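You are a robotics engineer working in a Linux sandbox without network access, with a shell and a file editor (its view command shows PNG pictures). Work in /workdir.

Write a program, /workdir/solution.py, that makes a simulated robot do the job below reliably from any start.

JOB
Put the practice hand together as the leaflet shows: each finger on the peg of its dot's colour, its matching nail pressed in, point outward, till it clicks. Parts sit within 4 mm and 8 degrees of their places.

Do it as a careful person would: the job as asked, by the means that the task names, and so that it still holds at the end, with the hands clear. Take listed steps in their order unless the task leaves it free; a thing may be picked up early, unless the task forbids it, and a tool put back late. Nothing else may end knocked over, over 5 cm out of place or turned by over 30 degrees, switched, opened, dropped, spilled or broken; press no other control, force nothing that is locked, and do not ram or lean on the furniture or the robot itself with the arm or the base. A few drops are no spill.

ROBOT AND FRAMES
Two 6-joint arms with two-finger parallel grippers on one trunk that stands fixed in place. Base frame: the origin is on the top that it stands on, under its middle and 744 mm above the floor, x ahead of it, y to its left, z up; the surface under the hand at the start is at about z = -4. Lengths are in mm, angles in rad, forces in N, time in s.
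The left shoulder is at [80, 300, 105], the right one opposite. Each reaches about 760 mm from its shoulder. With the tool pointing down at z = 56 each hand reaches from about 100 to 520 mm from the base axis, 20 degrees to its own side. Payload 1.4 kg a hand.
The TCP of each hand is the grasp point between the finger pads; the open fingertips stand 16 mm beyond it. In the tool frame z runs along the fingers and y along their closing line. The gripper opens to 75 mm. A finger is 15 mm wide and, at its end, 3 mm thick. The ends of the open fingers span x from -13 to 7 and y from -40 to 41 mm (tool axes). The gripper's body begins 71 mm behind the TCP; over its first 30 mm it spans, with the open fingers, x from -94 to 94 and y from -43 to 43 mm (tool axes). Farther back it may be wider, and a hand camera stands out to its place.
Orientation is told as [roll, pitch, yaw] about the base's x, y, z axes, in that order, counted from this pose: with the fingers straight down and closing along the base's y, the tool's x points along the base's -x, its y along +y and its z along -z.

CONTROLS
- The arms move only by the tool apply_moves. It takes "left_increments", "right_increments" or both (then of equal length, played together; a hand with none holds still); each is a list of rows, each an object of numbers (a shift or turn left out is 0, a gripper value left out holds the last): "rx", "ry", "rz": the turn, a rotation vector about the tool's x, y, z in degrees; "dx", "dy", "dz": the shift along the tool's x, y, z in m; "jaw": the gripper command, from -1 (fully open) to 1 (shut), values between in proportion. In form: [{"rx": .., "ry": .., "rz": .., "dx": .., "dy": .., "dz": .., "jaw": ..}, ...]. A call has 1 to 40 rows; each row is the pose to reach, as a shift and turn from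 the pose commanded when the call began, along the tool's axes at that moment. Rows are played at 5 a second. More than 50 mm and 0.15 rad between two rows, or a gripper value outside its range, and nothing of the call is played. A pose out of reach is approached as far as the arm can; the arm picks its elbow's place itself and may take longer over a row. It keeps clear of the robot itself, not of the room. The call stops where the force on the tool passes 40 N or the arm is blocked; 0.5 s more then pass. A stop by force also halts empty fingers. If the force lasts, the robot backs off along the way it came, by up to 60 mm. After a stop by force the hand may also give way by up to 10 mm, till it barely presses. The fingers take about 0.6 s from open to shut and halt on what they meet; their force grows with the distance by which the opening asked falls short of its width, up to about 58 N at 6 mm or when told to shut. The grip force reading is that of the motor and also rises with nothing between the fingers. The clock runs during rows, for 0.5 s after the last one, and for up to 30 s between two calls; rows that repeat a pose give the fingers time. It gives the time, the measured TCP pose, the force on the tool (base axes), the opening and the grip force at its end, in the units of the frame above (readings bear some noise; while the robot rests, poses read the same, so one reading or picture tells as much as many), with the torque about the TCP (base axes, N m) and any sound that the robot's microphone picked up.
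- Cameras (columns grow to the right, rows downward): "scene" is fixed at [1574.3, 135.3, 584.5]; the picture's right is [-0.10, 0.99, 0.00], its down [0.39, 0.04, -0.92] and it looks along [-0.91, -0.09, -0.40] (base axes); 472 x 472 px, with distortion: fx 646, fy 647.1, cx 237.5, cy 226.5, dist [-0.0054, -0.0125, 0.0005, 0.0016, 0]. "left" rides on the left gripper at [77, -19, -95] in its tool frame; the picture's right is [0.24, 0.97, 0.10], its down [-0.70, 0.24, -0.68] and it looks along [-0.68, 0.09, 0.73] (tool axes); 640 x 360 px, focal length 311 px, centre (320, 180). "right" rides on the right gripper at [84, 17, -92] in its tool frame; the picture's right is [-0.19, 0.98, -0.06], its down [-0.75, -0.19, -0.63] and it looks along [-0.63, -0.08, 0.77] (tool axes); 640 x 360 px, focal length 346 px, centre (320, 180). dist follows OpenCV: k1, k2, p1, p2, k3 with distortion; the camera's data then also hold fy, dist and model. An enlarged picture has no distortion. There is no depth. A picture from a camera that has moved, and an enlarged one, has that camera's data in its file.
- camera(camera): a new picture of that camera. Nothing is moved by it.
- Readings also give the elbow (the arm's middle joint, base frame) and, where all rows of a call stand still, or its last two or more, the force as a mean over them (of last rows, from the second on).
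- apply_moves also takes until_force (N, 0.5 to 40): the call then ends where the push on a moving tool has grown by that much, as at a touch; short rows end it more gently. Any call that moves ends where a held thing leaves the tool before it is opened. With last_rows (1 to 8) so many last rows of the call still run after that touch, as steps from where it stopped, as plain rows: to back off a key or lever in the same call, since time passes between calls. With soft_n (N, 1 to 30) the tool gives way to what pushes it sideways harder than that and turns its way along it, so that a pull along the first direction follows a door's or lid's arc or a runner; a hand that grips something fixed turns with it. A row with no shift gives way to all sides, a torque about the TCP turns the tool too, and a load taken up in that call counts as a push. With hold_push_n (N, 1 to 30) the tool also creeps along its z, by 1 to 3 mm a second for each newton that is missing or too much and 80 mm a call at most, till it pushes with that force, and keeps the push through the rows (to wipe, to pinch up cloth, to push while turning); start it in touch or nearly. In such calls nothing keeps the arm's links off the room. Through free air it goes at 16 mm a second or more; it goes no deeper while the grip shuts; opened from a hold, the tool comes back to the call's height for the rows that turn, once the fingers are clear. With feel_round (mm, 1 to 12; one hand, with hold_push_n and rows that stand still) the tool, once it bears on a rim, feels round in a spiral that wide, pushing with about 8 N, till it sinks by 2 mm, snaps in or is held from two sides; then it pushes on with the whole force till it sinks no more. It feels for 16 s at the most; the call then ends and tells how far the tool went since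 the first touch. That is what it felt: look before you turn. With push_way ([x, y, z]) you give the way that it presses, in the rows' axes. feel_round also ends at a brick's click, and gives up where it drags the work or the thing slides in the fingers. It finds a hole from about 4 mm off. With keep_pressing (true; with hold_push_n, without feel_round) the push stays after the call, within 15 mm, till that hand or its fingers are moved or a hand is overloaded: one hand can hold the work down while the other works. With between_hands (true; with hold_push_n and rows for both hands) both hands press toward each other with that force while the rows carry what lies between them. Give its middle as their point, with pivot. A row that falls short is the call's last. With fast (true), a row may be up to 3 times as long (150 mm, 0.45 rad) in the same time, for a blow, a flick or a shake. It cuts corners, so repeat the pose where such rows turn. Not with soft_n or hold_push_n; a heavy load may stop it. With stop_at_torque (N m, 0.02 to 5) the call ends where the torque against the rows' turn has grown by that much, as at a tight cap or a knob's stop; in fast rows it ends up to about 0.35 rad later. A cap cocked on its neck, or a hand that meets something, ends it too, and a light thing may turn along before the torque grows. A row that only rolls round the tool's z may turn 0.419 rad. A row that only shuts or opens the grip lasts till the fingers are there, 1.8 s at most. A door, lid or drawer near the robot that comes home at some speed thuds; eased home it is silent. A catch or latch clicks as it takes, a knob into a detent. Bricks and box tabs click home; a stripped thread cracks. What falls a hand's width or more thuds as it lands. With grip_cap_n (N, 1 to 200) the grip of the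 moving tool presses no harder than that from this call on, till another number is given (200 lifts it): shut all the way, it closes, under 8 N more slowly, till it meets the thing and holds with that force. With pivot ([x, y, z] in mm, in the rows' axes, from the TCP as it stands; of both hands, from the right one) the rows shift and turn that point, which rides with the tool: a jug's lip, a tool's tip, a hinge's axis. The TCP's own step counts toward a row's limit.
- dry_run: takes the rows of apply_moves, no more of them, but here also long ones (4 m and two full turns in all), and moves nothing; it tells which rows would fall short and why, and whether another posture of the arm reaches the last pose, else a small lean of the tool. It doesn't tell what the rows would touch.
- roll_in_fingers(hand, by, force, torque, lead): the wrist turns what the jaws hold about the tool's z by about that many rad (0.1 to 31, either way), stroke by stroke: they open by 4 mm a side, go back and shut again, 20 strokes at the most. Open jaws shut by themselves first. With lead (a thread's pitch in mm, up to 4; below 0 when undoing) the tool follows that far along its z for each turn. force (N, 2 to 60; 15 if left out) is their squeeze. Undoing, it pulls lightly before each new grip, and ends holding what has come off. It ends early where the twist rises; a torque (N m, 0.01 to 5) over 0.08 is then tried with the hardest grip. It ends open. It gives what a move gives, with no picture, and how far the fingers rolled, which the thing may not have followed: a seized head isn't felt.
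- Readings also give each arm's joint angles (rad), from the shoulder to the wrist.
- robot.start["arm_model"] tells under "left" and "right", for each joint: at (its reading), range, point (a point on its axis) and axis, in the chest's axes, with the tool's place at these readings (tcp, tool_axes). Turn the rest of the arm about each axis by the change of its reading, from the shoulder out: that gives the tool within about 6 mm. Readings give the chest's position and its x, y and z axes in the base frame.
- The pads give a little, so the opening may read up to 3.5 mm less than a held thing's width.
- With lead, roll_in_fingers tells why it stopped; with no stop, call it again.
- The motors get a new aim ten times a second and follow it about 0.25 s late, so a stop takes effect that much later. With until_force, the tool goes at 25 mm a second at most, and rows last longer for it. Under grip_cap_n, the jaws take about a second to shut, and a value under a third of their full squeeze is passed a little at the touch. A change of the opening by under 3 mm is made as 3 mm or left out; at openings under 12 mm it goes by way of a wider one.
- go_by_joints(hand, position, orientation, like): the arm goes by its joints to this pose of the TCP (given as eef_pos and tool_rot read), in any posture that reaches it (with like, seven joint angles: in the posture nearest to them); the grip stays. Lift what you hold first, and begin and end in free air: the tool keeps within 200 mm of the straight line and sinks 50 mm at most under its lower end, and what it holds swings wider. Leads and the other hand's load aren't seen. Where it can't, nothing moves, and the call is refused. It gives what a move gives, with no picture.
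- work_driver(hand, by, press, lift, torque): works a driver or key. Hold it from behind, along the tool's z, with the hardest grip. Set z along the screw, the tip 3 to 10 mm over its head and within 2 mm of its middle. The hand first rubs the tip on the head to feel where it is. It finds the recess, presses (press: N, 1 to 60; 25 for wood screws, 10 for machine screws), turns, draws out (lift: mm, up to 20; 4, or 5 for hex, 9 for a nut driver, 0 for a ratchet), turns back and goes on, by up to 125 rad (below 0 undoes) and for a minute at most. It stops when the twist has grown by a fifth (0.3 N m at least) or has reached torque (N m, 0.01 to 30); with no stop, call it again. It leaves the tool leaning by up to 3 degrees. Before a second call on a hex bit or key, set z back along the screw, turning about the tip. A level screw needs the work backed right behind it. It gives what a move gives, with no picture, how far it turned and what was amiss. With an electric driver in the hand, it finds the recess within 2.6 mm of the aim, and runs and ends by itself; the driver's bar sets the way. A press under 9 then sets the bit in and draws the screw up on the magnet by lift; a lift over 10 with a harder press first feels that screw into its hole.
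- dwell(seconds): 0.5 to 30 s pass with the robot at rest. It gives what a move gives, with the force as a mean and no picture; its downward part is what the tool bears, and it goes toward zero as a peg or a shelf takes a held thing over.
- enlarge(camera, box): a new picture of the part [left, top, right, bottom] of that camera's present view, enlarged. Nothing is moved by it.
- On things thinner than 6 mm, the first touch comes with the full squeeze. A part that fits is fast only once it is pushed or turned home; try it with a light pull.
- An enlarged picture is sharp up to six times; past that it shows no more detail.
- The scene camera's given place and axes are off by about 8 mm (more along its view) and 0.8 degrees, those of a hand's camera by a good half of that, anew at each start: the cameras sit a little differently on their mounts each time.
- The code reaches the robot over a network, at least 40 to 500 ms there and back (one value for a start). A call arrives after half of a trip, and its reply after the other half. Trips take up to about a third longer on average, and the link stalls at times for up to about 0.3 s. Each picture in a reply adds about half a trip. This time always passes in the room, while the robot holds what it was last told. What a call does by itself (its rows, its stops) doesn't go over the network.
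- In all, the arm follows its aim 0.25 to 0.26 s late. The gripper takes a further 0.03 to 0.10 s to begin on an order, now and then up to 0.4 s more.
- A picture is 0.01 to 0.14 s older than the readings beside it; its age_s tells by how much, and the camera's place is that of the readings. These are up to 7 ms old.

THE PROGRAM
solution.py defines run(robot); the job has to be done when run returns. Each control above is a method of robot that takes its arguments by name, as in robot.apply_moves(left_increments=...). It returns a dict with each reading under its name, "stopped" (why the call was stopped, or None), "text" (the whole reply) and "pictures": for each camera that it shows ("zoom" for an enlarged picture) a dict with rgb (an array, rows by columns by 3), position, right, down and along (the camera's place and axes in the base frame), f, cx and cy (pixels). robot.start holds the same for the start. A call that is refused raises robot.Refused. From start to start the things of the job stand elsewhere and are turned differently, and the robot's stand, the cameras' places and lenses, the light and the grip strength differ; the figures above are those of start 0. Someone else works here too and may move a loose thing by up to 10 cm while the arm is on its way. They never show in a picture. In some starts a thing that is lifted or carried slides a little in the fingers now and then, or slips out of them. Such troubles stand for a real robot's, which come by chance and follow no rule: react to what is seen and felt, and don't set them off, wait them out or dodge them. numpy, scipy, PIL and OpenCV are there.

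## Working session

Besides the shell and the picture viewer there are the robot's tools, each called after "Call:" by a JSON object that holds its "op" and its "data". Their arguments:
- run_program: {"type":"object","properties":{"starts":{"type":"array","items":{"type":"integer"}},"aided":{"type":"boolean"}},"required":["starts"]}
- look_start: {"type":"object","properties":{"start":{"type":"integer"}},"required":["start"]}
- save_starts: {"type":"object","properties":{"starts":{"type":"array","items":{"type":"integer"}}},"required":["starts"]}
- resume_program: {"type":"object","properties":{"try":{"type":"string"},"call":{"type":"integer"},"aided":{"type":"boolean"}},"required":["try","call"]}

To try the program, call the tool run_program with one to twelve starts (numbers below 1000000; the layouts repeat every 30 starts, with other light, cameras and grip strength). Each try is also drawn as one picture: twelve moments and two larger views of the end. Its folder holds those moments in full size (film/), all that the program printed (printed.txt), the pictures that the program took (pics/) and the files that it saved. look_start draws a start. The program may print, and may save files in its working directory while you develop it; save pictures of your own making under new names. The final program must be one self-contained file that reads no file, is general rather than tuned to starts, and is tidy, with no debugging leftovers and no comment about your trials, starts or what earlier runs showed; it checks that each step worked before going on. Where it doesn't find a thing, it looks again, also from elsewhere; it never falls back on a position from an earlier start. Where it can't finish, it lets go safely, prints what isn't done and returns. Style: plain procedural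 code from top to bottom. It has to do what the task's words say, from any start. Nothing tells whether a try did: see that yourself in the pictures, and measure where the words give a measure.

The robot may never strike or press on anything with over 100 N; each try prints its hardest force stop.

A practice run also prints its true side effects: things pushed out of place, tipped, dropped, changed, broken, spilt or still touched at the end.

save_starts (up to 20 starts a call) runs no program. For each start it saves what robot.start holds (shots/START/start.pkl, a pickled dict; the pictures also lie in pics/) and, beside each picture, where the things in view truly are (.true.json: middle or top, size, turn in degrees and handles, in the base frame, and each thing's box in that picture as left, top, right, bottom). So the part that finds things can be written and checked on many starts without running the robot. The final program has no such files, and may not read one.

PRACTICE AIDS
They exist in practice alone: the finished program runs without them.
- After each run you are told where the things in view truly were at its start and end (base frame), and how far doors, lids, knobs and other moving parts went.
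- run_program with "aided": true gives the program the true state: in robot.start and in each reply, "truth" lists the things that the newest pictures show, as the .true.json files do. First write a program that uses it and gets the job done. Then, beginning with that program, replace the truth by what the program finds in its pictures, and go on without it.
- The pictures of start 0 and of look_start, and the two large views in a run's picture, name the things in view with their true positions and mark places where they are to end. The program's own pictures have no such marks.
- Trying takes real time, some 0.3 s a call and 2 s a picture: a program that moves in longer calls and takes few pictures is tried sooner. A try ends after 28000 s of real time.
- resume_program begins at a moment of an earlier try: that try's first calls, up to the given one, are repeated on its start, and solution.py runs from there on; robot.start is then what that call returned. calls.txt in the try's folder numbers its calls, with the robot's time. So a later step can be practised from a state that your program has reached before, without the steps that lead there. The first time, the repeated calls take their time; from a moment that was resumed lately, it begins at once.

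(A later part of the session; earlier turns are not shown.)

```bash
cd /workdir; cat dev/core/50_room.py dev/core/55_move.py dev/core/60_plan.py
```

```text
# ---------------------------------------------------------------- keeping clear

TALLEST = 285  # till the leaflet is found, the hands stay above this height
GRIPPER = np.array([(x, y, -85, 16) for x in (-80, -55, -30, -5) for y in (-30, 0, 30)]
                   + [(-44, 0, -120, 38), (-44, 0, -165, 42)])  # balls: x, y, z, radius


def jaw_points(opening):
    """Points on both faces of both jaws, closest together at the tips."""
    cuts = jaw_cuts(opening)
    share = np.interp(np.linspace(0, 1, 15) ** 1.7 * 82, JAW_TIP - cuts[0, :, 0, 2], range(len(JAW)))
    low, part = share.astype(int), (share % 1)[:, None, None]
    cuts = cuts[:, low] * (1 - part) + cuts[:, low + 1] * part
    return np.linspace(cuts[:, :, ::2], cuts[:, :, 1::2], 7).reshape(-1, 3)


def corners_of(name):
    return np.vstack([piece['corners'] for piece in SHAPES[name][1]])


def middle_of(name):
    return (corners_of(name).min(0) + corners_of(name).max(0)) / 2


def held_by(hand):
    return next((name for name in THINGS if THINGS[name]['parent'] == hand), None)


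def hand_balls(hand, opening, name=None, local=None):
    """Balls that fill a hand, and a part that has this pose in it, in the tool frame."""
    points = jaw_points(opening)
    if name:
        skin = np.vstack([piece['corners'] for piece in SHAPES[name][0]])
        points = np.vstack([points, moved(local, np.unique(skin, axis=0) * size_of(name))])
    stalk = np.linspace(ARMS[hand]['mount'][:3, 3], (-10, 0, -135), 5)
    return np.vstack([np.c_[points, np.zeros(len(points))], np.c_[stalk, [19] * 5], GRIPPER])


def present_balls(hand):
    name = held_by(hand)
    return hand_balls(hand, ARMS[hand]['opening'], name, local_pose(name) if name else None)


def arm_balls(hand, q, balls, first=2):
    """The balls of a hand and of its arm from a joint outward, in the world."""
    tool, points, _ = true_skeleton(hand, q)
    links = np.linspace(points[first:4], points[first + 1:5], 6)[2:].reshape(-1, 3)
    return np.vstack([np.c_[moved(tool, balls[:, :3]), balls[:, 3]], np.c_[links, [45] * len(links)]])


def surroundings(hand, without=()):
    """What a hand has to keep clear of: the faces of convex pieces, and the other arm's balls."""
    fixed = [block((42, 42, 0), (42, 42, 75)), block((22, 22, 0), (22, 22, 1000))]
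    for arm in ARMS.values():
        foot = arm['foot'] * [1, 1, 0]
        fixed += [block((42, 105, 0), (42, 105, 30)) + foot, block((50, 50, 0), (50, 50, 150)) + foot]
    faces = [solid(corners, 'black')['faces'] for corners in fixed]
    for name in THINGS:
        if name not in without and carriers(name)[-1] not in HANDS:
            T = place_of(name)
            faces += [piece['faces'] @ np.linalg.inv(T) * np.linalg.norm(T[:3, 0]) for piece in SHAPES[name][1]]
    other = other_hand(hand)
    balls = arm_balls(other, ARMS[other]['rest'], np.vstack([GRIPPER, (0, 0, -25, 50), (70, 0, -100, 45)]), 1)
    starts = np.cumsum([0] + [len(piece) for piece in faces[:-1]])
    return dict(faces=np.vstack(faces), starts=starts, balls=balls, floor=BELIEF['floor'])


def gap(room, balls):
    """The least distance from some balls to the surroundings."""
    heights = room['faces'][:, :3] @ balls[:, :3].T + room['faces'][:, 3:]
    apart = cdist(room['balls'][:, :3], balls[:, :3]) - room['balls'][:, 3:] - 25
    gaps = np.vstack([np.maximum.reduceat(heights, room['starts']), apart, balls[:, 2] - room['floor']])
    return (gaps - balls[:, 3]).min()


def clearance(hand, q, room, balls):
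    return gap(room, arm_balls(hand, q, balls))


def beyond_work(balls):
    """How far some balls stand out of the part of the table that the robot and the things take up."""
    taken = [arm['foot'][:2] + (x, y) for arm in ARMS.values() for x in (-40, 400) for y in (-40, 40)]
    taken += [moved(place_of(name), corners_of(name))[:, :2] for name in THINGS]
    sides = ConvexHull(np.vstack(taken)).equations
    return (balls[:, :2] @ sides[:, :2].T + sides[:, 2] + balls[:, 3:]).max()


def between(hand, a, b, length=34.0, angle=0.125):
    """Postures from a to b, so close that the tool goes no more than a length and an angle."""
    tools = [skeleton(ARMS[hand], q)[0] for q in np.linspace(a, b, 9)]
    steps = np.array([untwist(np.linalg.solve(A, B)) for A, B in zip(tools, tools[1:])])
    count = 8 * (np.linalg.norm(steps.reshape(-1, 2, 3), axis=2) / [length, angle]).max()
    return list(np.linspace(a, b, int(count) + 2)[1:])


def route(hand, goal):
    """The corners of a free way through the joints to a posture."""
    arm, room, balls = ARMS[hand], surroundings(hand), present_balls(hand)
    ends = [arm['q'], goal]
    tools = [true_skeleton(hand, q)[0] for q in ends]
    gaps = [clearance(hand, q, room, balls) for q in ends]
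    ways = [[]]
    for lift in (25, 60, 110):
        over = [reach(hand, at(z=lift) @ tool) for tool in tools]
        ways += [way for way in (over[:1], over[1:], over) if all(q is not None for q in way)]
    for lift in (0.2, 0.45, 0.8):
        over = [np.maximum(q - [0, lift, 0, 0, 0, 0], arm['range'][:, 0] + 0.05) for q in ends]
        ways += [over[:1], over[1:], over]
    ways += [[np.r_[q[0], arm['rest'][1:4], q[4:]] for q in ends], [arm['rest']]]
    for spread in np.linspace(0.15, 0.7, 150):
        near = np.linspace(*ends, 5)[[1, 3]] + CHANCE.normal(0, spread, (2, 6))
        ways.append(list(np.clip(near, arm['range'][:, 0] + 0.05, arm['range'][:, 1] - 0.05)))
    for wanted in (20, 8):
        for way in ways:
            corners = [ends[0]] + way + [goal]
            steps = (q for a, b in zip(corners, corners[1:]) for q in between(hand, a, b, 14, 0.1))
            if all(clearance(hand, q, room, balls) >= min(wanted, *(
                    g - 1 + 1.5 * wanted * abs(q - end).max() for g, end in zip(gaps, ends))) for q in steps):
                return corners[1:]
    raise RuntimeError('no free way for the %s hand' % hand)


def vantage(hand, target, distance):
    """A new posture from which the hand's camera looks down at a place as well as it can."""
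    arm, room, balls = ARMS[hand], surroundings(hand), present_balls(hand)
    here, (low, high) = (tool_now(hand) @ arm['mount'])[:3, 3], (arm['range'] + [0.08, -0.08]).T
    best, least = arm['q'], np.inf
    for spread in np.r_[np.zeros(800), np.geomspace(0.5, 0.02, 1500)]:
        q = np.clip(CHANCE.normal(best, spread), low, high) if spread else CHANCE.uniform(low, high)
        camera = skeleton(arm, q)[0] @ arm['mount']
        sight = target - camera[:3, 3]
        cost = (8 * (1 - unit(sight) @ camera[:3, :3] @ [0, -0.14, 0.99]) + 2 * unit(sight)[2]
                + 5 * np.log(np.linalg.norm(sight) / distance) ** 2 + 0.05 * abs(q - arm['q']).max()
                + 0.1 * q[4] ** 2 + (np.linalg.norm(camera[:3, 3] - here) < 0.25 * distance))
        if cost < least:
            body, line = arm_balls(hand, q, balls), np.c_[np.linspace(camera[:3, 3], target, 20), np.zeros(20)]
            cost += not BELIEF['floor'] and gap(room, line[:14]) < 5
            if cost < least and gap(room, body) > 25 and beyond_work(body) < 100:
                best, least = q, cost
    return best
# ---------------------------------------------------------------- moving

STIFFNESS = np.array([80.0, 80, 80, 10, 10, 10])  # N m per rad of each joint
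DRAG = np.array([0.002, 0.004, 0.005, 0.005, 0.003, 0.003])  # rad by which a joint stops short


def note(reply):
    for hand, arm in ARMS.items():
        arm.update(q=posture(arm, read_tool(reply, hand), stretch=True), opening=reply[hand + '_grip_width'])
    return reply


def take_command(robot, hand):
    """Make the arm's present pose its command, from which the next rows count."""
    arm = ARMS[hand]
    arm['command'], tool = arm['q'], skeleton(arm, arm['q'])[0] @ DOWN
    note(robot.go_by_joints(hand=hand, position=tool[:3, 3].tolist(),
                            orientation=Rotation.from_matrix(tool[:3, :3]).as_euler('xyz').tolist()))


def play(robot, hand, postures, opening=None, **options):
    """Command one posture after the other, and the jaws' opening. Gives the last reply."""
    arm = ARMS[hand]
    for first in range(0, len(postures), 24):
        back, rows = np.linalg.inv(skeleton(arm, arm['command'])[0]), []
        for q in postures[first:first + 24]:
            d = untwist(back @ skeleton(arm, q)[0])
            rows.append(dict(zip(('dx', 'dy', 'dz', 'rx', 'ry', 'rz'), np.r_[d[:3] / 1000, np.degrees(d[3:])].tolist())))
            if opening is not None:
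                rows[-1]['jaw'] = float(1 - 2 * opening / 75)
        reply = note(robot.apply_moves(**{hand + '_increments': rows}, **options))
        arm['command'] = q
        if reply['stopped'] or 'out of reach' in reply['text']:
            arm['command'] = arm['q']
            raise RuntimeError('the %s arm stopped: %s' % (hand, reply['stopped'] or 'out of reach'))
    return reply


def travel(robot, hand, goal):
    """Go to a posture by a free way, with the other arm at rest."""
    other = other_hand(hand)
    if goal is not ARMS[hand]['rest'] and abs(ARMS[other]['q'] - ARMS[other]['rest']).max() > 0.1:
        travel(robot, other, ARMS[other]['rest'])
    postures = [ARMS[hand]['command']]
    for corner in route(hand, goal):
        postures += between(hand, postures[-1], corner) + [corner]
    play(robot, hand, postures[1:])


def set_jaws(robot, hand, opening, **options):
    return play(robot, hand, [ARMS[hand]['command']] * 2, opening, **options)


def wake(robot):
    """Read the arms' geometry and raise them, each in its own upright plane."""
    begin_belief()
    for hand, outward in zip(HANDS, (0.2, -0.2)):
        ARMS[hand] = dict(describe_arm(robot.start, hand), rest=np.array([outward, -0.25, 0.95, 1.55, 0, 0]))
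    note(robot.start)
    for hand, arm in ARMS.items():
        take_command(robot, hand)
        for opening in (45, 18):
            measure(take_view(robot, hand), ['jaws'], 8)
            set_jaws(robot, hand, opening)
        view = take_view(robot, hand)
        enlarge_on(robot, view, [tool_now(hand)[:3, 3]], 30)
        measure(view, ['jaws'], 4)
        high = np.r_[arm['q'][0], arm['rest'][1:]]
        play(robot, hand, between(hand, arm['command'], high) + between(hand, high, arm['rest']))
# ---------------------------------------------------------------- choosing grips

HOVER = 40  # mm above a part or its seat, from where a hand looks and goes straight down


def width_of(name):
    colour, sort = name.split()
    return 2 * size_of(name) * (FINGER[colour][1] if sort == 'finger' else NAIL[colour])


def seat_pose(name):
    parent, local = seat_of(name)
    return rigid(place_of(parent) @ local)


def grips(name):
    """Ways to hold a part across its width: a cost, and the tool's pose on the part."""
    colour, sort = name.split()
    size, tips = size_of(name), jaw_cuts(width_of(name) + 8)[:, 0].reshape(-1, 3) - (0, 0, JAW_TIP)
    if sort == 'finger':
        places = [(0, -14, 10.5), (0.3, -22, 10), (3, 3, 10.5), (3, 28 - FINGER[colour][0], 7)]
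        sides, lowest = np.arange(-3, 4) * 0.18, 3.0
    else:
        places, sides, lowest = [(0, -2.5, 7.3)], [0], 4.6 * size
    for (cost, y, z), way, pitch, side in itertools.product(places, (-1, 1), np.arange(-5, 6) * 0.14, sides):
        tool = at(0, y * size, z * size) @ turn(1, side) @ turn(0, pitch) @ at(yaw=way * np.pi / 2) @ DOWN
        depth = min((moved(tool, tips)[:, 2].min() - lowest) / -tool[2, 2], 6)
        if depth > 0.5 or sort == 'nail':
            yield cost + 4 * pitch ** 2 + 4 * abs(side), tool @ at(z=depth - JAW_TIP)


def trouble(hand, tool, room, balls, spare):
    """How awkward it is to come straight down to a pose: 0 if not at all, inf if it cannot be done."""
    q, high = reach(hand, tool, 0.06), reach(hand, at(z=HOVER) @ tool, 0.06)
    if q is None or high is None:
        return np.inf
    free = min(clearance(hand, q, room, balls), clearance(hand, high, room, balls) - 3) - spare
    slack = abs(q[:, None] - ARMS[hand]['range']).min()
    return np.inf if free < -2 else max(-free, 0) + 4 * max(0.2 - slack, 0)


def free_spots(name, hands):
    """Poses for a part on the bare table between the things, the handiest first."""
    room = dict(surroundings(hands[0], [name]), floor=-np.inf)
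    taken = [arm['foot'][:2] for arm in ARMS.values()] + BELIEF['table']
    sides = ConvexHull(taken).equations
    spots = CHANCE.uniform(np.min(taken, axis=0), np.max(taken, axis=0), (1500, 2))
    spots = spots[(spots @ sides[:, :2].T + sides[:, 2]).max(1) < -40]
    cost = sum(abs(np.linalg.norm(spots - ARMS[hand]['foot'][:2], axis=1) - 340) ** 2 / 100 for hand in hands)
    cost += 0.1 * np.linalg.norm(spots - place_of(name)[:2, 3], axis=1)
    lie, corners = lies(name, None)[0], corners_of(name)
    for x, y in spots[np.argsort(cost)]:
        T = at(x, y, 0, CHANCE.uniform(-np.pi, np.pi)) @ lie
        if gap(room, np.c_[moved(T, corners), np.zeros(len(corners))]) > 35:
            yield T


def plan(name):
    """The hand and grip for a part, and the spot where it has to be set down on its way, if any."""
    here, seat, picks, seats, direct = rigid(place_of(name)), seat_pose(name), [], [], []
    rooms = {hand: surroundings(hand, [name] + ['holder'] * (THINGS[name]['parent'] == 'holder')) for hand in HANDS}
    wide = {hand: hand_balls(hand, width_of(name) + 8) for hand in HANDS}
    for hand in HANDS:
        narrow = hand_balls(hand, width_of(name) + 2)
        for cost, grip in grips(name):
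            taking = trouble(hand, here @ grip, rooms[hand], wide[hand], 2.5)
            giving = trouble(hand, seat @ grip, rooms[hand], narrow, 0.5) if cost < 2.5 else np.inf
            for options, extra in ((picks, taking), (seats, giving), (direct, taking + giving)):
                if extra < np.inf:
                    options.append((cost + extra, hand, grip))
    for options in (picks, seats, direct):
        options.sort(key=lambda option: option[0])
    if not (picks and seats):
        raise RuntimeError('no hand can reach the %s%s' % (name, "'s seat" if picks else ''))
    if direct and direct[0][0] < seats[0][0] + (1 if name.endswith('finger') else 2):
        return *direct[0][1:], None
    pairs = sorted(itertools.product(picks[:4], seats[:3]), key=lambda pair: pair[0][0] + pair[1][0])
    for pair in pairs + [[pick] for pick in picks[:4]]:
        for spot in itertools.islice(free_spots(name, [hand for _, hand, _ in pair]), 150):
            if all(trouble(hand, spot @ grip, rooms[hand], wide[hand], 2.5) < 0.2 for _, hand, grip in pair):
                return *pair[0][1:], spot
    raise RuntimeError('there is no room to set the %s down' % name)
```

```bash
cd /workdir; cat dev/core/70_look.py dev/core/80_work.py dev/t_rec.py dev/t_ins.py dev/mk.py dev/sub.py dev/tr.py
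```

```text
# ---------------------------------------------------------------- looking

LOOKOUTS = [(340, 0), (320, 280), (580, 80), (130, 80), (520, 330), (200, 420), (720, 150)]  # x, y to its side


def look(robot, hand, names, places):
    """Measure things from where the hand is, most sharply around some places."""
    view = take_view(robot, hand)
    enlarge_on(robot, view, places, 12)
    return measure(view, names)


def outline_of(name):
    return moved(place_of(name), corners_of(name))


def look_around(robot, hand, target, distance, names):
    """Look at a place from a new side. Gives the names of the things that were seen."""
    travel(robot, hand, vantage(hand, np.array(target, float), distance))
    view, seen = overview(robot, hand), []
    for name in names:
        if name in THINGS and doubt_of(view, name) < 12 and measure(view, [name]) or find(view, name):
            seen.append(name)
    return seen


def survey(robot):
    """Find the things from high above, then let each arm take its bearings on the board."""
    wanted, sightings = NAMES[:-len(COLOURS)], dict.fromkeys(HANDS, 0)
    for round_ in range(8):
        for hand, side in zip(HANDS, (1, -1)):
            for k in (2 * round_, 2 * round_ + 1):
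                if sightings[hand] < 4 or not all(name in THINGS for name in wanted):
                    x, y = LOOKOUTS[k % len(LOOKOUTS)]
                    sightings[hand] += len(look_around(robot, hand, (x, side * y, 0), 520, wanted))
    if 'board' not in THINGS:
        raise RuntimeError('the board is nowhere to be seen')
    BELIEF['floor'] = 0
    for hand, distance in itertools.product(HANDS[::-1], (340, 260)):
        look_around(robot, hand, place_of('board')[:3, 3], distance, wanted)
    BELIEF['table'] = [corner[:2] for name in THINGS for corner in outline_of(name)]


def find_again(robot, hand, name):
    """Look for a thing that is not where it was believed: first close by, then all over the table."""
    sought = ['holder'] * name.endswith('nail') + [name]
    known = [other for other in sought if other in THINGS]
    tries = [(hand, place_of(known[-1])[:3, 3] * [1, 1, 0], far) for far in (260, 330, 420) if known]
    tries += [(side, (x, y * sign, 0), 450) for side, sign in zip(HANDS, (1, -1)) for x, y in LOOKOUTS[:5]]
    for side, target, distance in tries:
        if name in look_around(robot, side, target, distance, sought):
            return
    raise RuntimeError('the %s is nowhere to be seen' % name)
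# ---------------------------------------------------------------- picking and fitting

def aim(hand, tool):
    q = reach(hand, tool, 0.015)
    if q is None:
        raise RuntimeError('a place is out of the %s arm\'s reach' % hand)
    return q


def lower(robot, hand, goal, heights):
    """Come down over a pose in steps, each making up for what the joints lagged in the last."""
    arm = ARMS[hand]
    for height in heights:
        play(robot, hand, between(hand, arm['command'], aim(hand, at(z=height) @ goal) + arm['lag'], 10))
        arm['lag'] = np.clip(0.4 * arm['lag'] + 0.6 * (arm['command'] - arm['q']), -0.03, 0.03)


def press(robot, hand, goal, place, force):
    """Command the joints past a pose by as much as it takes to push straight down at a place."""
    arm, q = ARMS[hand], aim(hand, goal)
    lean = force * weight_torque(*true_skeleton(hand, q)[1:], place) / STIFFNESS
    steps = between(hand, arm['command'], q + arm['lag'] + lean, 3 + force / 4)
    return play(robot, hand, steps + steps[-1:])


def rise(robot, hand, height=HOVER):
    play(robot, hand, between(hand, ARMS[hand]['command'], aim(hand, at(z=height) @ tool_now(hand)), 12))


def pick(robot, hand, name, grip):
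    set_jaws(robot, hand, width_of(name) + 8)
    travel(robot, hand, aim(hand, at(z=HOVER) @ rigid(place_of(name)) @ grip))
    for heights in ((22, 16), (8, 3, 0)):
        loosen(name, [1.5, 1.5, 0, 0, 0, 0.03])
        if not look(robot, hand, [name], outline_of(name)):
            raise RuntimeError('the %s is not where it was' % name)
        lower(robot, hand, rigid(place_of(name)) @ grip, heights)
    set_jaws(robot, hand, 0)
    put(name, hand, np.linalg.solve(tool_now(hand), rigid(place_of(name))), [1, 1, 1, .05, .1, .05])
    rise(robot, hand)
    look(robot, hand, [name], outline_of(name))


def insert(robot, hand, name):
    def goal():
        return seat_pose(name) @ np.linalg.inv(local_pose(name))
    rim = size_of(name) * (PEG_HEIGHT if name.endswith('finger') else TAB_LENGTH)
    travel(robot, hand, aim(hand, at(z=HOVER) @ goal()))
    for heights in ((rim + 16, rim + 10), (rim + 6, rim + 3, rim + 0.5)):
        loosen('board', [1, 1, 0, 0, 0, 0.01])
        loosen(name, [.3, .3, .3, .01, .01, .01])
        look(robot, hand, [name] + riders('board'), np.vstack([outline_of(name), seat_pose(name)[:3, 3]]))
        lower(robot, hand, goal(), heights)
    for force in (0, 4, 10, 18, 27, 1):
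        press(robot, hand, goal(), seat_pose(name)[:3, 3], force)
    set_jaws(robot, hand, width_of(name) + 3)
    put(name, *seat_of(name), [1, 1, 2, .05, .05, .03])
    rise(robot, hand)
    set_jaws(robot, hand, 50)
    look(robot, hand, riders('board'), outline_of(name))
import pickle, time, traceback
_REC=dict(n=0,truth={},calls=[],snaps=[],clock=0)
_LOG=open('log.txt','w')
np.set_printoptions(precision=2,suppress=True,linewidth=220)
def log(*a): print('%4d %6.1f'%(_REC['n'],_REC['clock']),*a,file=_LOG,flush=True)
class _Rec:
    def __init__(s,r):
        s.r=r; s.start=r.start; s.Refused=r.Refused
        for t in r.start.get('truth',[]): _REC['truth'][t['name']]=dict(t,n=0)
    def __getattr__(s,k):
        def call(**kw):
            _REC['n']+=1; r=getattr(s.r,k)(**kw); _REC['clock']=r.get('clock',_REC['clock'])
            for t in r.get('truth') or []: _REC['truth'][t['name']]=dict(t,n=_REC['n'])
            for c,p in r.get('pictures',{}).items(): p['file']='%03d_%s.png'%(_REC['n'],c)
            _REC['calls'].append((_REC['n'],k,kw,{a:b for a,b in r.items() if a!='pictures'}))
            extra=[l for l in r['text'].split('\n') if k in('apply_moves','dwell','go_by_joints') and l.strip() and not l.startswith(('left','right','clock','chest','head'))]
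            if extra or r['stopped']: log('TEXT',extra,r['stopped'])
            return r
        return call
_develop,_sharpen,_measure,_find,_fit,_play=develop,sharpen,measure,find,fit,play
def develop(p): return dict(_develop(p),file=p.get('file'))
def _strip(ps): return [{k:v for k,v in p.items() if k!='rgb'} for p in ps]
def sharpen(v): v['tiles']=_strip(v['pictures']); return _sharpen(v)
def _snap(kind,v,args):
    _REC['snaps'].append(dict(n=_REC['n'],kind=kind,args=args,truth=dict(_REC['truth']),state=pickle.dumps((ARMS,THINGS,BELIEF)),
        view=dict(hand=v['hand'],q=v['q'],jaws=v['jaws'],pictures=v.get('tiles') or _strip(v['pictures']),big='tiles' in v)))
def d6(T): return untwist(T)*[1,1,1,57.3,57.3,57.3]
def fit(*a,**k):
    r=_fit(*a,**k); _REC['sh']={**_REC.get('sh',{}),**r[2]}; return r
def _sh(): return ' '.join('%s:%d'%(n[:2]+n.split()[-1][0],100*s) for n,s in _REC['sh'].items())
def measure(v,names,*a,**k):
    _snap('measure',v,(list(names),a,k)); _REC['sh']={}; n=names[0]; C=camera_pose(v); P=local_pose(n) if n in THINGS else None
    r=_measure(v,names,*a,**k)
    if 'tiles' not in v or _REC['sh']: log('  measure',v['hand'][0],_sh(),'' if n in r else 'NOT '+n,'cam',d6(np.linalg.inv(C)@camera_pose(v))[:3].round(1),'' if P is None else d6(np.linalg.inv(P)@local_pose(n)).round(1))
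    return r
def find(v,name,*a,**k):
    _snap('find',v,name); _REC['sh']={}; r=_find(v,name,*a,**k)
    if r or _REC['sh']: log('  find',v['hand'][0],name,r,_sh(),(THINGS[name]['parent'],d6(rigid(place_of(name))).round()) if r else '')
    return r
def play(robot,hand,postures,*a,**k):
    try: return _play(robot,hand,postures,*a,**k)
    finally:
        if _REC['calls']: _REC['calls'][-1][3].update(hand=hand,cmd=postures[-1],q=ARMS[hand]['q'],tool=tool_now(hand))
def _save():
    pickle.dump({k:_REC[k] for k in('calls','snaps')},open('trace.pkl','wb'))
_lower,_press=lower,press
def err(hand,goal,h=0):
    T=tool_now(hand); return (moved(T,(0,0,14))-moved(goal,(0,0,14))-[0,0,h]).round(1),d6(np.linalg.inv(goal)@T)[3:].round(1)
def lower(robot,hand,goal,heights):
    for h in heights:
        _lower(robot,hand,goal,[h]); a=ARMS[hand]; log('  lower %.1f'%h,*err(hand,goal,h),'lag',((a['command']-a['q'])*1000).round())
def press(robot,hand,goal,place,force):
    r=_press(robot,hand,goal,place,force); log('  press',force,*err(hand,goal),'F',r.get(hand+'_mean force'),r[hand+'_grip_width']); return r
def run(robot):
    robot=_Rec(robot)
    try:
        wake(robot)
        for a in ARMS.values(): a['lag']=np.array([0,4,5,-5.5,0,0])/1000
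        survey(robot)
        for name in ('teal finger','blue finger','teal nail','blue nail'):
            if name not in THINGS: look_around(robot,'right',place_of('holder')[:3,3],260,['holder']+PARTS[5:])
            hand,grip,spot=plan(name); log(name,hand,d6(grip@DOWN),spot is None)
            if spot is None:
                pick(robot,hand,name,grip); insert(robot,hand,name)
        travel(robot,hand,ARMS[hand]['rest'])
    except Exception: log(traceback.format_exc())
    _save()
import sys, glob
def source(tail=()):
    parts=[open(f).read().strip('\n') for f in sorted(glob.glob('/workdir/dev/core/*.py'))+['/workdir/dev/'+t for t in tail]]
    return '\n\n\n'.join(parts)+'\n'
def load(tail=()):
    import types
    open('/tmp/sol.py','w').write(source(tail))
    m=types.ModuleType('sol'); exec(compile(source(tail),'/tmp/sol.py','exec'),m.__dict__); return m
if __name__=='__main__':
    open('/workdir/solution.py','w').write(source(sys.argv[1:]))
def sub(f,a,b):
    import glob
    f=glob.glob('/workdir/dev/core/%s*'%f)[0] if f[0].isdigit() else f
    s=open(f).read(); assert s.count(a)==1,(f,a,s.count(a)); open(f,'w').write(s.replace(a,b))
import mk,pickle,cv2,glob,numpy as np,viz
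from mont import mont
np.set_printoptions(precision=2,suppress=True,linewidth=200)
S=mk.load()
def trace(d): 
    t=pickle.load(open(f'/workdir/runs/{d}/trace.pkl','rb')); t['dir']=d
    fs=sorted((f for f in glob.glob(f'/workdir/runs/{d}/pics/*.png') if '/000_' not in f),key=lambda f:int(f.split('/')[-1].split('_')[0]))
    t['files']=dict(zip([c[0] for c in t['calls'] if c[1] in('camera','enlarge')],fs)); return t
def restore(t,sn):
    for D,v in zip((S.ARMS,S.THINGS,S.BELIEF),pickle.loads(sn['state'])): D.clear(); D.update(v)
    v=dict(sn['view']); v['pictures']=[dict(p,rgb=cv2.imread(t['files'][int(p['file'].split('_')[0])])[...,::-1].copy()) for p in v['pictures']]
    if v['big']: v['kinds']=S.kinds_seen(S.sharpen(v))
    return v
def snap(t,n,k=0): return [s for s in t['snaps'] if s['n']==n][k]
if __name__=='__main__':
    import sys; t=trace(sys.argv[1]); ims=[]
    for n in map(int,sys.argv[3:]):
        sn=snap(t,n); v=restore(t,sn)
        if v['big']: ims.append(cv2.resize(viz.overlay(S,v,list(S.THINGS)),(640,360),interpolation=cv2.INTER_AREA)); continue
        names,a,k=sn['args']; print(n,S.measure(v,names,*a,**k)); ims+=[viz.overlay(S,v,names,j) for j in range(len(v['pictures']))]
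    mont(ims,'/workdir/pics/m.png',2 if len(ims)<5 else 4,float(sys.argv[2]))
```

```bash
cd /workdir; ls; ls dev runs; cat dev/tp.py dev/tp.sh dev/gt.py dev/fake.py
```

```text
dev
pics
runs
shots
solution.py
start0
dev:
C10.pkl
C7.pkl
K10.pkl
P.pkl
core
edge.py
fake.py
gt.py
k.py
kin.py
leaf.pkl
mk.py
mont.py
off.py
ortho.py
palm.npy
pl.py
plot.py
shapes.py
sub.py
t.py
t_ins.py
t_rec.py
t_survey.py
tp.py
tp.sh
tr.py
viz.py
x0.py
x1.py
x2.py

runs:
002_start1
004_start4
005_start4
006_start4
007_start2
008_start4
009_start4
010_start11
010_start17
010_start7
010_start9
011_start17
011_start9
012_start0
012_start12
012_start28
012_start9
013_start20
013_start29
import mk,gt,time,sys,numpy as np
S=mk.load()
for st in map(int,sys.argv[1:]):
    gt.setup(S,st); o='%2d '%st; t=time.time()
    for n in S.PARTS:
        w=''
        try:
            for k in range(4):
                if n not in S.THINGS: w='?'; break
                h,g,spot=S.plan(n); w+=h[0].upper()+'%d'%round(np.degrees(np.arccos(-g[2,2])))+('s' if abs(g[2,1])>.05 else '')
                if spot is None: w+='rt'[int(g[1,0]<0)]; break
                S.put(n,None,spot,[0]*6)
        except RuntimeError as e: w+='!'+str(e)[-4:]
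        S.put(n,*S.seat_of(n),[0]*6); o+='%-10s'%w
    print(o,'%.0fs'%(time.time()-t),flush=True)
export OMP_NUM_THREADS=1; (python3 dev/tp.py $(seq 0 14) > /tmp/a.txt 2>&1 &  python3 dev/tp.py $(seq 15 29) > /tmp/b.txt 2>&1; wait); cat /tmp/a.txt /tmp/b.txt
import numpy as np, pickle
from plot import truth
import off
def names(S): return {'board':'practice hand board','holder':'nail holder','leaflet':'leaflet',**{c+' finger':off.FN[c] for c in S.COLOURS},**{c+' nail':c+' false nail' for c in S.COLOURS}}
STAND = {'teal': (-23.42, -69.93), 'blue': (23.42, 38.12), 'yellow': (-23.42, 74.14),'purple': (23.42, -33.95), 'red': (-23.42, 2.1)}
def setup(S,st):
    s=pickle.load(open(f'/workdir/shots/{st}/start.pkl','rb')); S.begin_belief(); T=truth(st); sc=off.scale_of(T)
    if st==12: T['leaflet']=dict(centre=[578,-234,139],yaw=-91,size=[440,200,270],foot_top_z=[0,270])
    for h,o in zip(S.HANDS,(.2,-.2)):
        r=np.array([o,-.25,.95,1.55,0,0]); S.ARMS[h]=dict(S.describe_arm(s,h),rest=r,q=r,command=r,opening=18)
    S.BELIEF['x'][S.BELIEF['slot']['size']]=sc-1,(max(T['leaflet']['size'])/420-1 if 'leaflet' in T else 0); S.BELIEF['floor']=0
    for n,tn in names(S).items():
        if tn in T and 'nail' not in n:
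            P=off.tpose(T[tn]); P[2,3]=0
            if 'finger' in n: P=P@S.at(0,(S.FINGER[n.split()[0]][0]/2-12)*sc)
            S.put(n,None,P,[0]*6)
    for c in S.COLOURS: S.put(c+' nail','holder',S.at(*STAND[c],13.3),[0]*6)
    S.BELIEF['table']=[p for n in S.THINGS for p in S.moved(S.place_of(n),S.corners_of(n))[:,:2]]
import pickle,numpy as np
class Fake:
    class Refused(Exception): pass
    def __init__(s,S,st):
        s.S=S; s.start=pickle.load(open(f'/workdir/shots/{st}/start.pkl','rb')); s.T={h:S.read_tool(s.start,h) for h in S.HANDS}; s.w={h:75 for h in S.HANDS}; s.rows=0; s.calls=0
    def reply(s):
        r=dict(stopped=None,text='',pictures=dict(s.start['pictures'],zoom=s.start['pictures']['left'])); s.calls+=1
        for h,T in s.T.items():
            r[h+'_eef_pos']=T[:3,3]; r[h+'_tool_rot']=s.S.Rotation.from_matrix((T@s.S.DOWN)[:3,:3]).as_euler('xyz'); r[h+'_grip_width']=s.w[h]
        return r
    def go_by_joints(s,**k): return s.reply()
    camera=enlarge=dwell=go_by_joints
    def apply_moves(s,**k):
        for h in s.T:
            T0=s.T[h]
            for r in k.get(h+'_increments',[]):
                T=T0@s.S.twist([r['dx']*1e3,r['dy']*1e3,r['dz']*1e3,*np.radians([r['rx'],r['ry'],r['rz']])]); d=s.S.untwist(np.linalg.inv(s.T[h])@T)
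                assert np.linalg.norm(d[:3])<50 and np.linalg.norm(d[3:])<.15,d
                s.T[h]=T; s.rows+=1
                if 'jaw' in r: s.w[h]=(1-r['jaw'])*37.5
        return s.reply()
```

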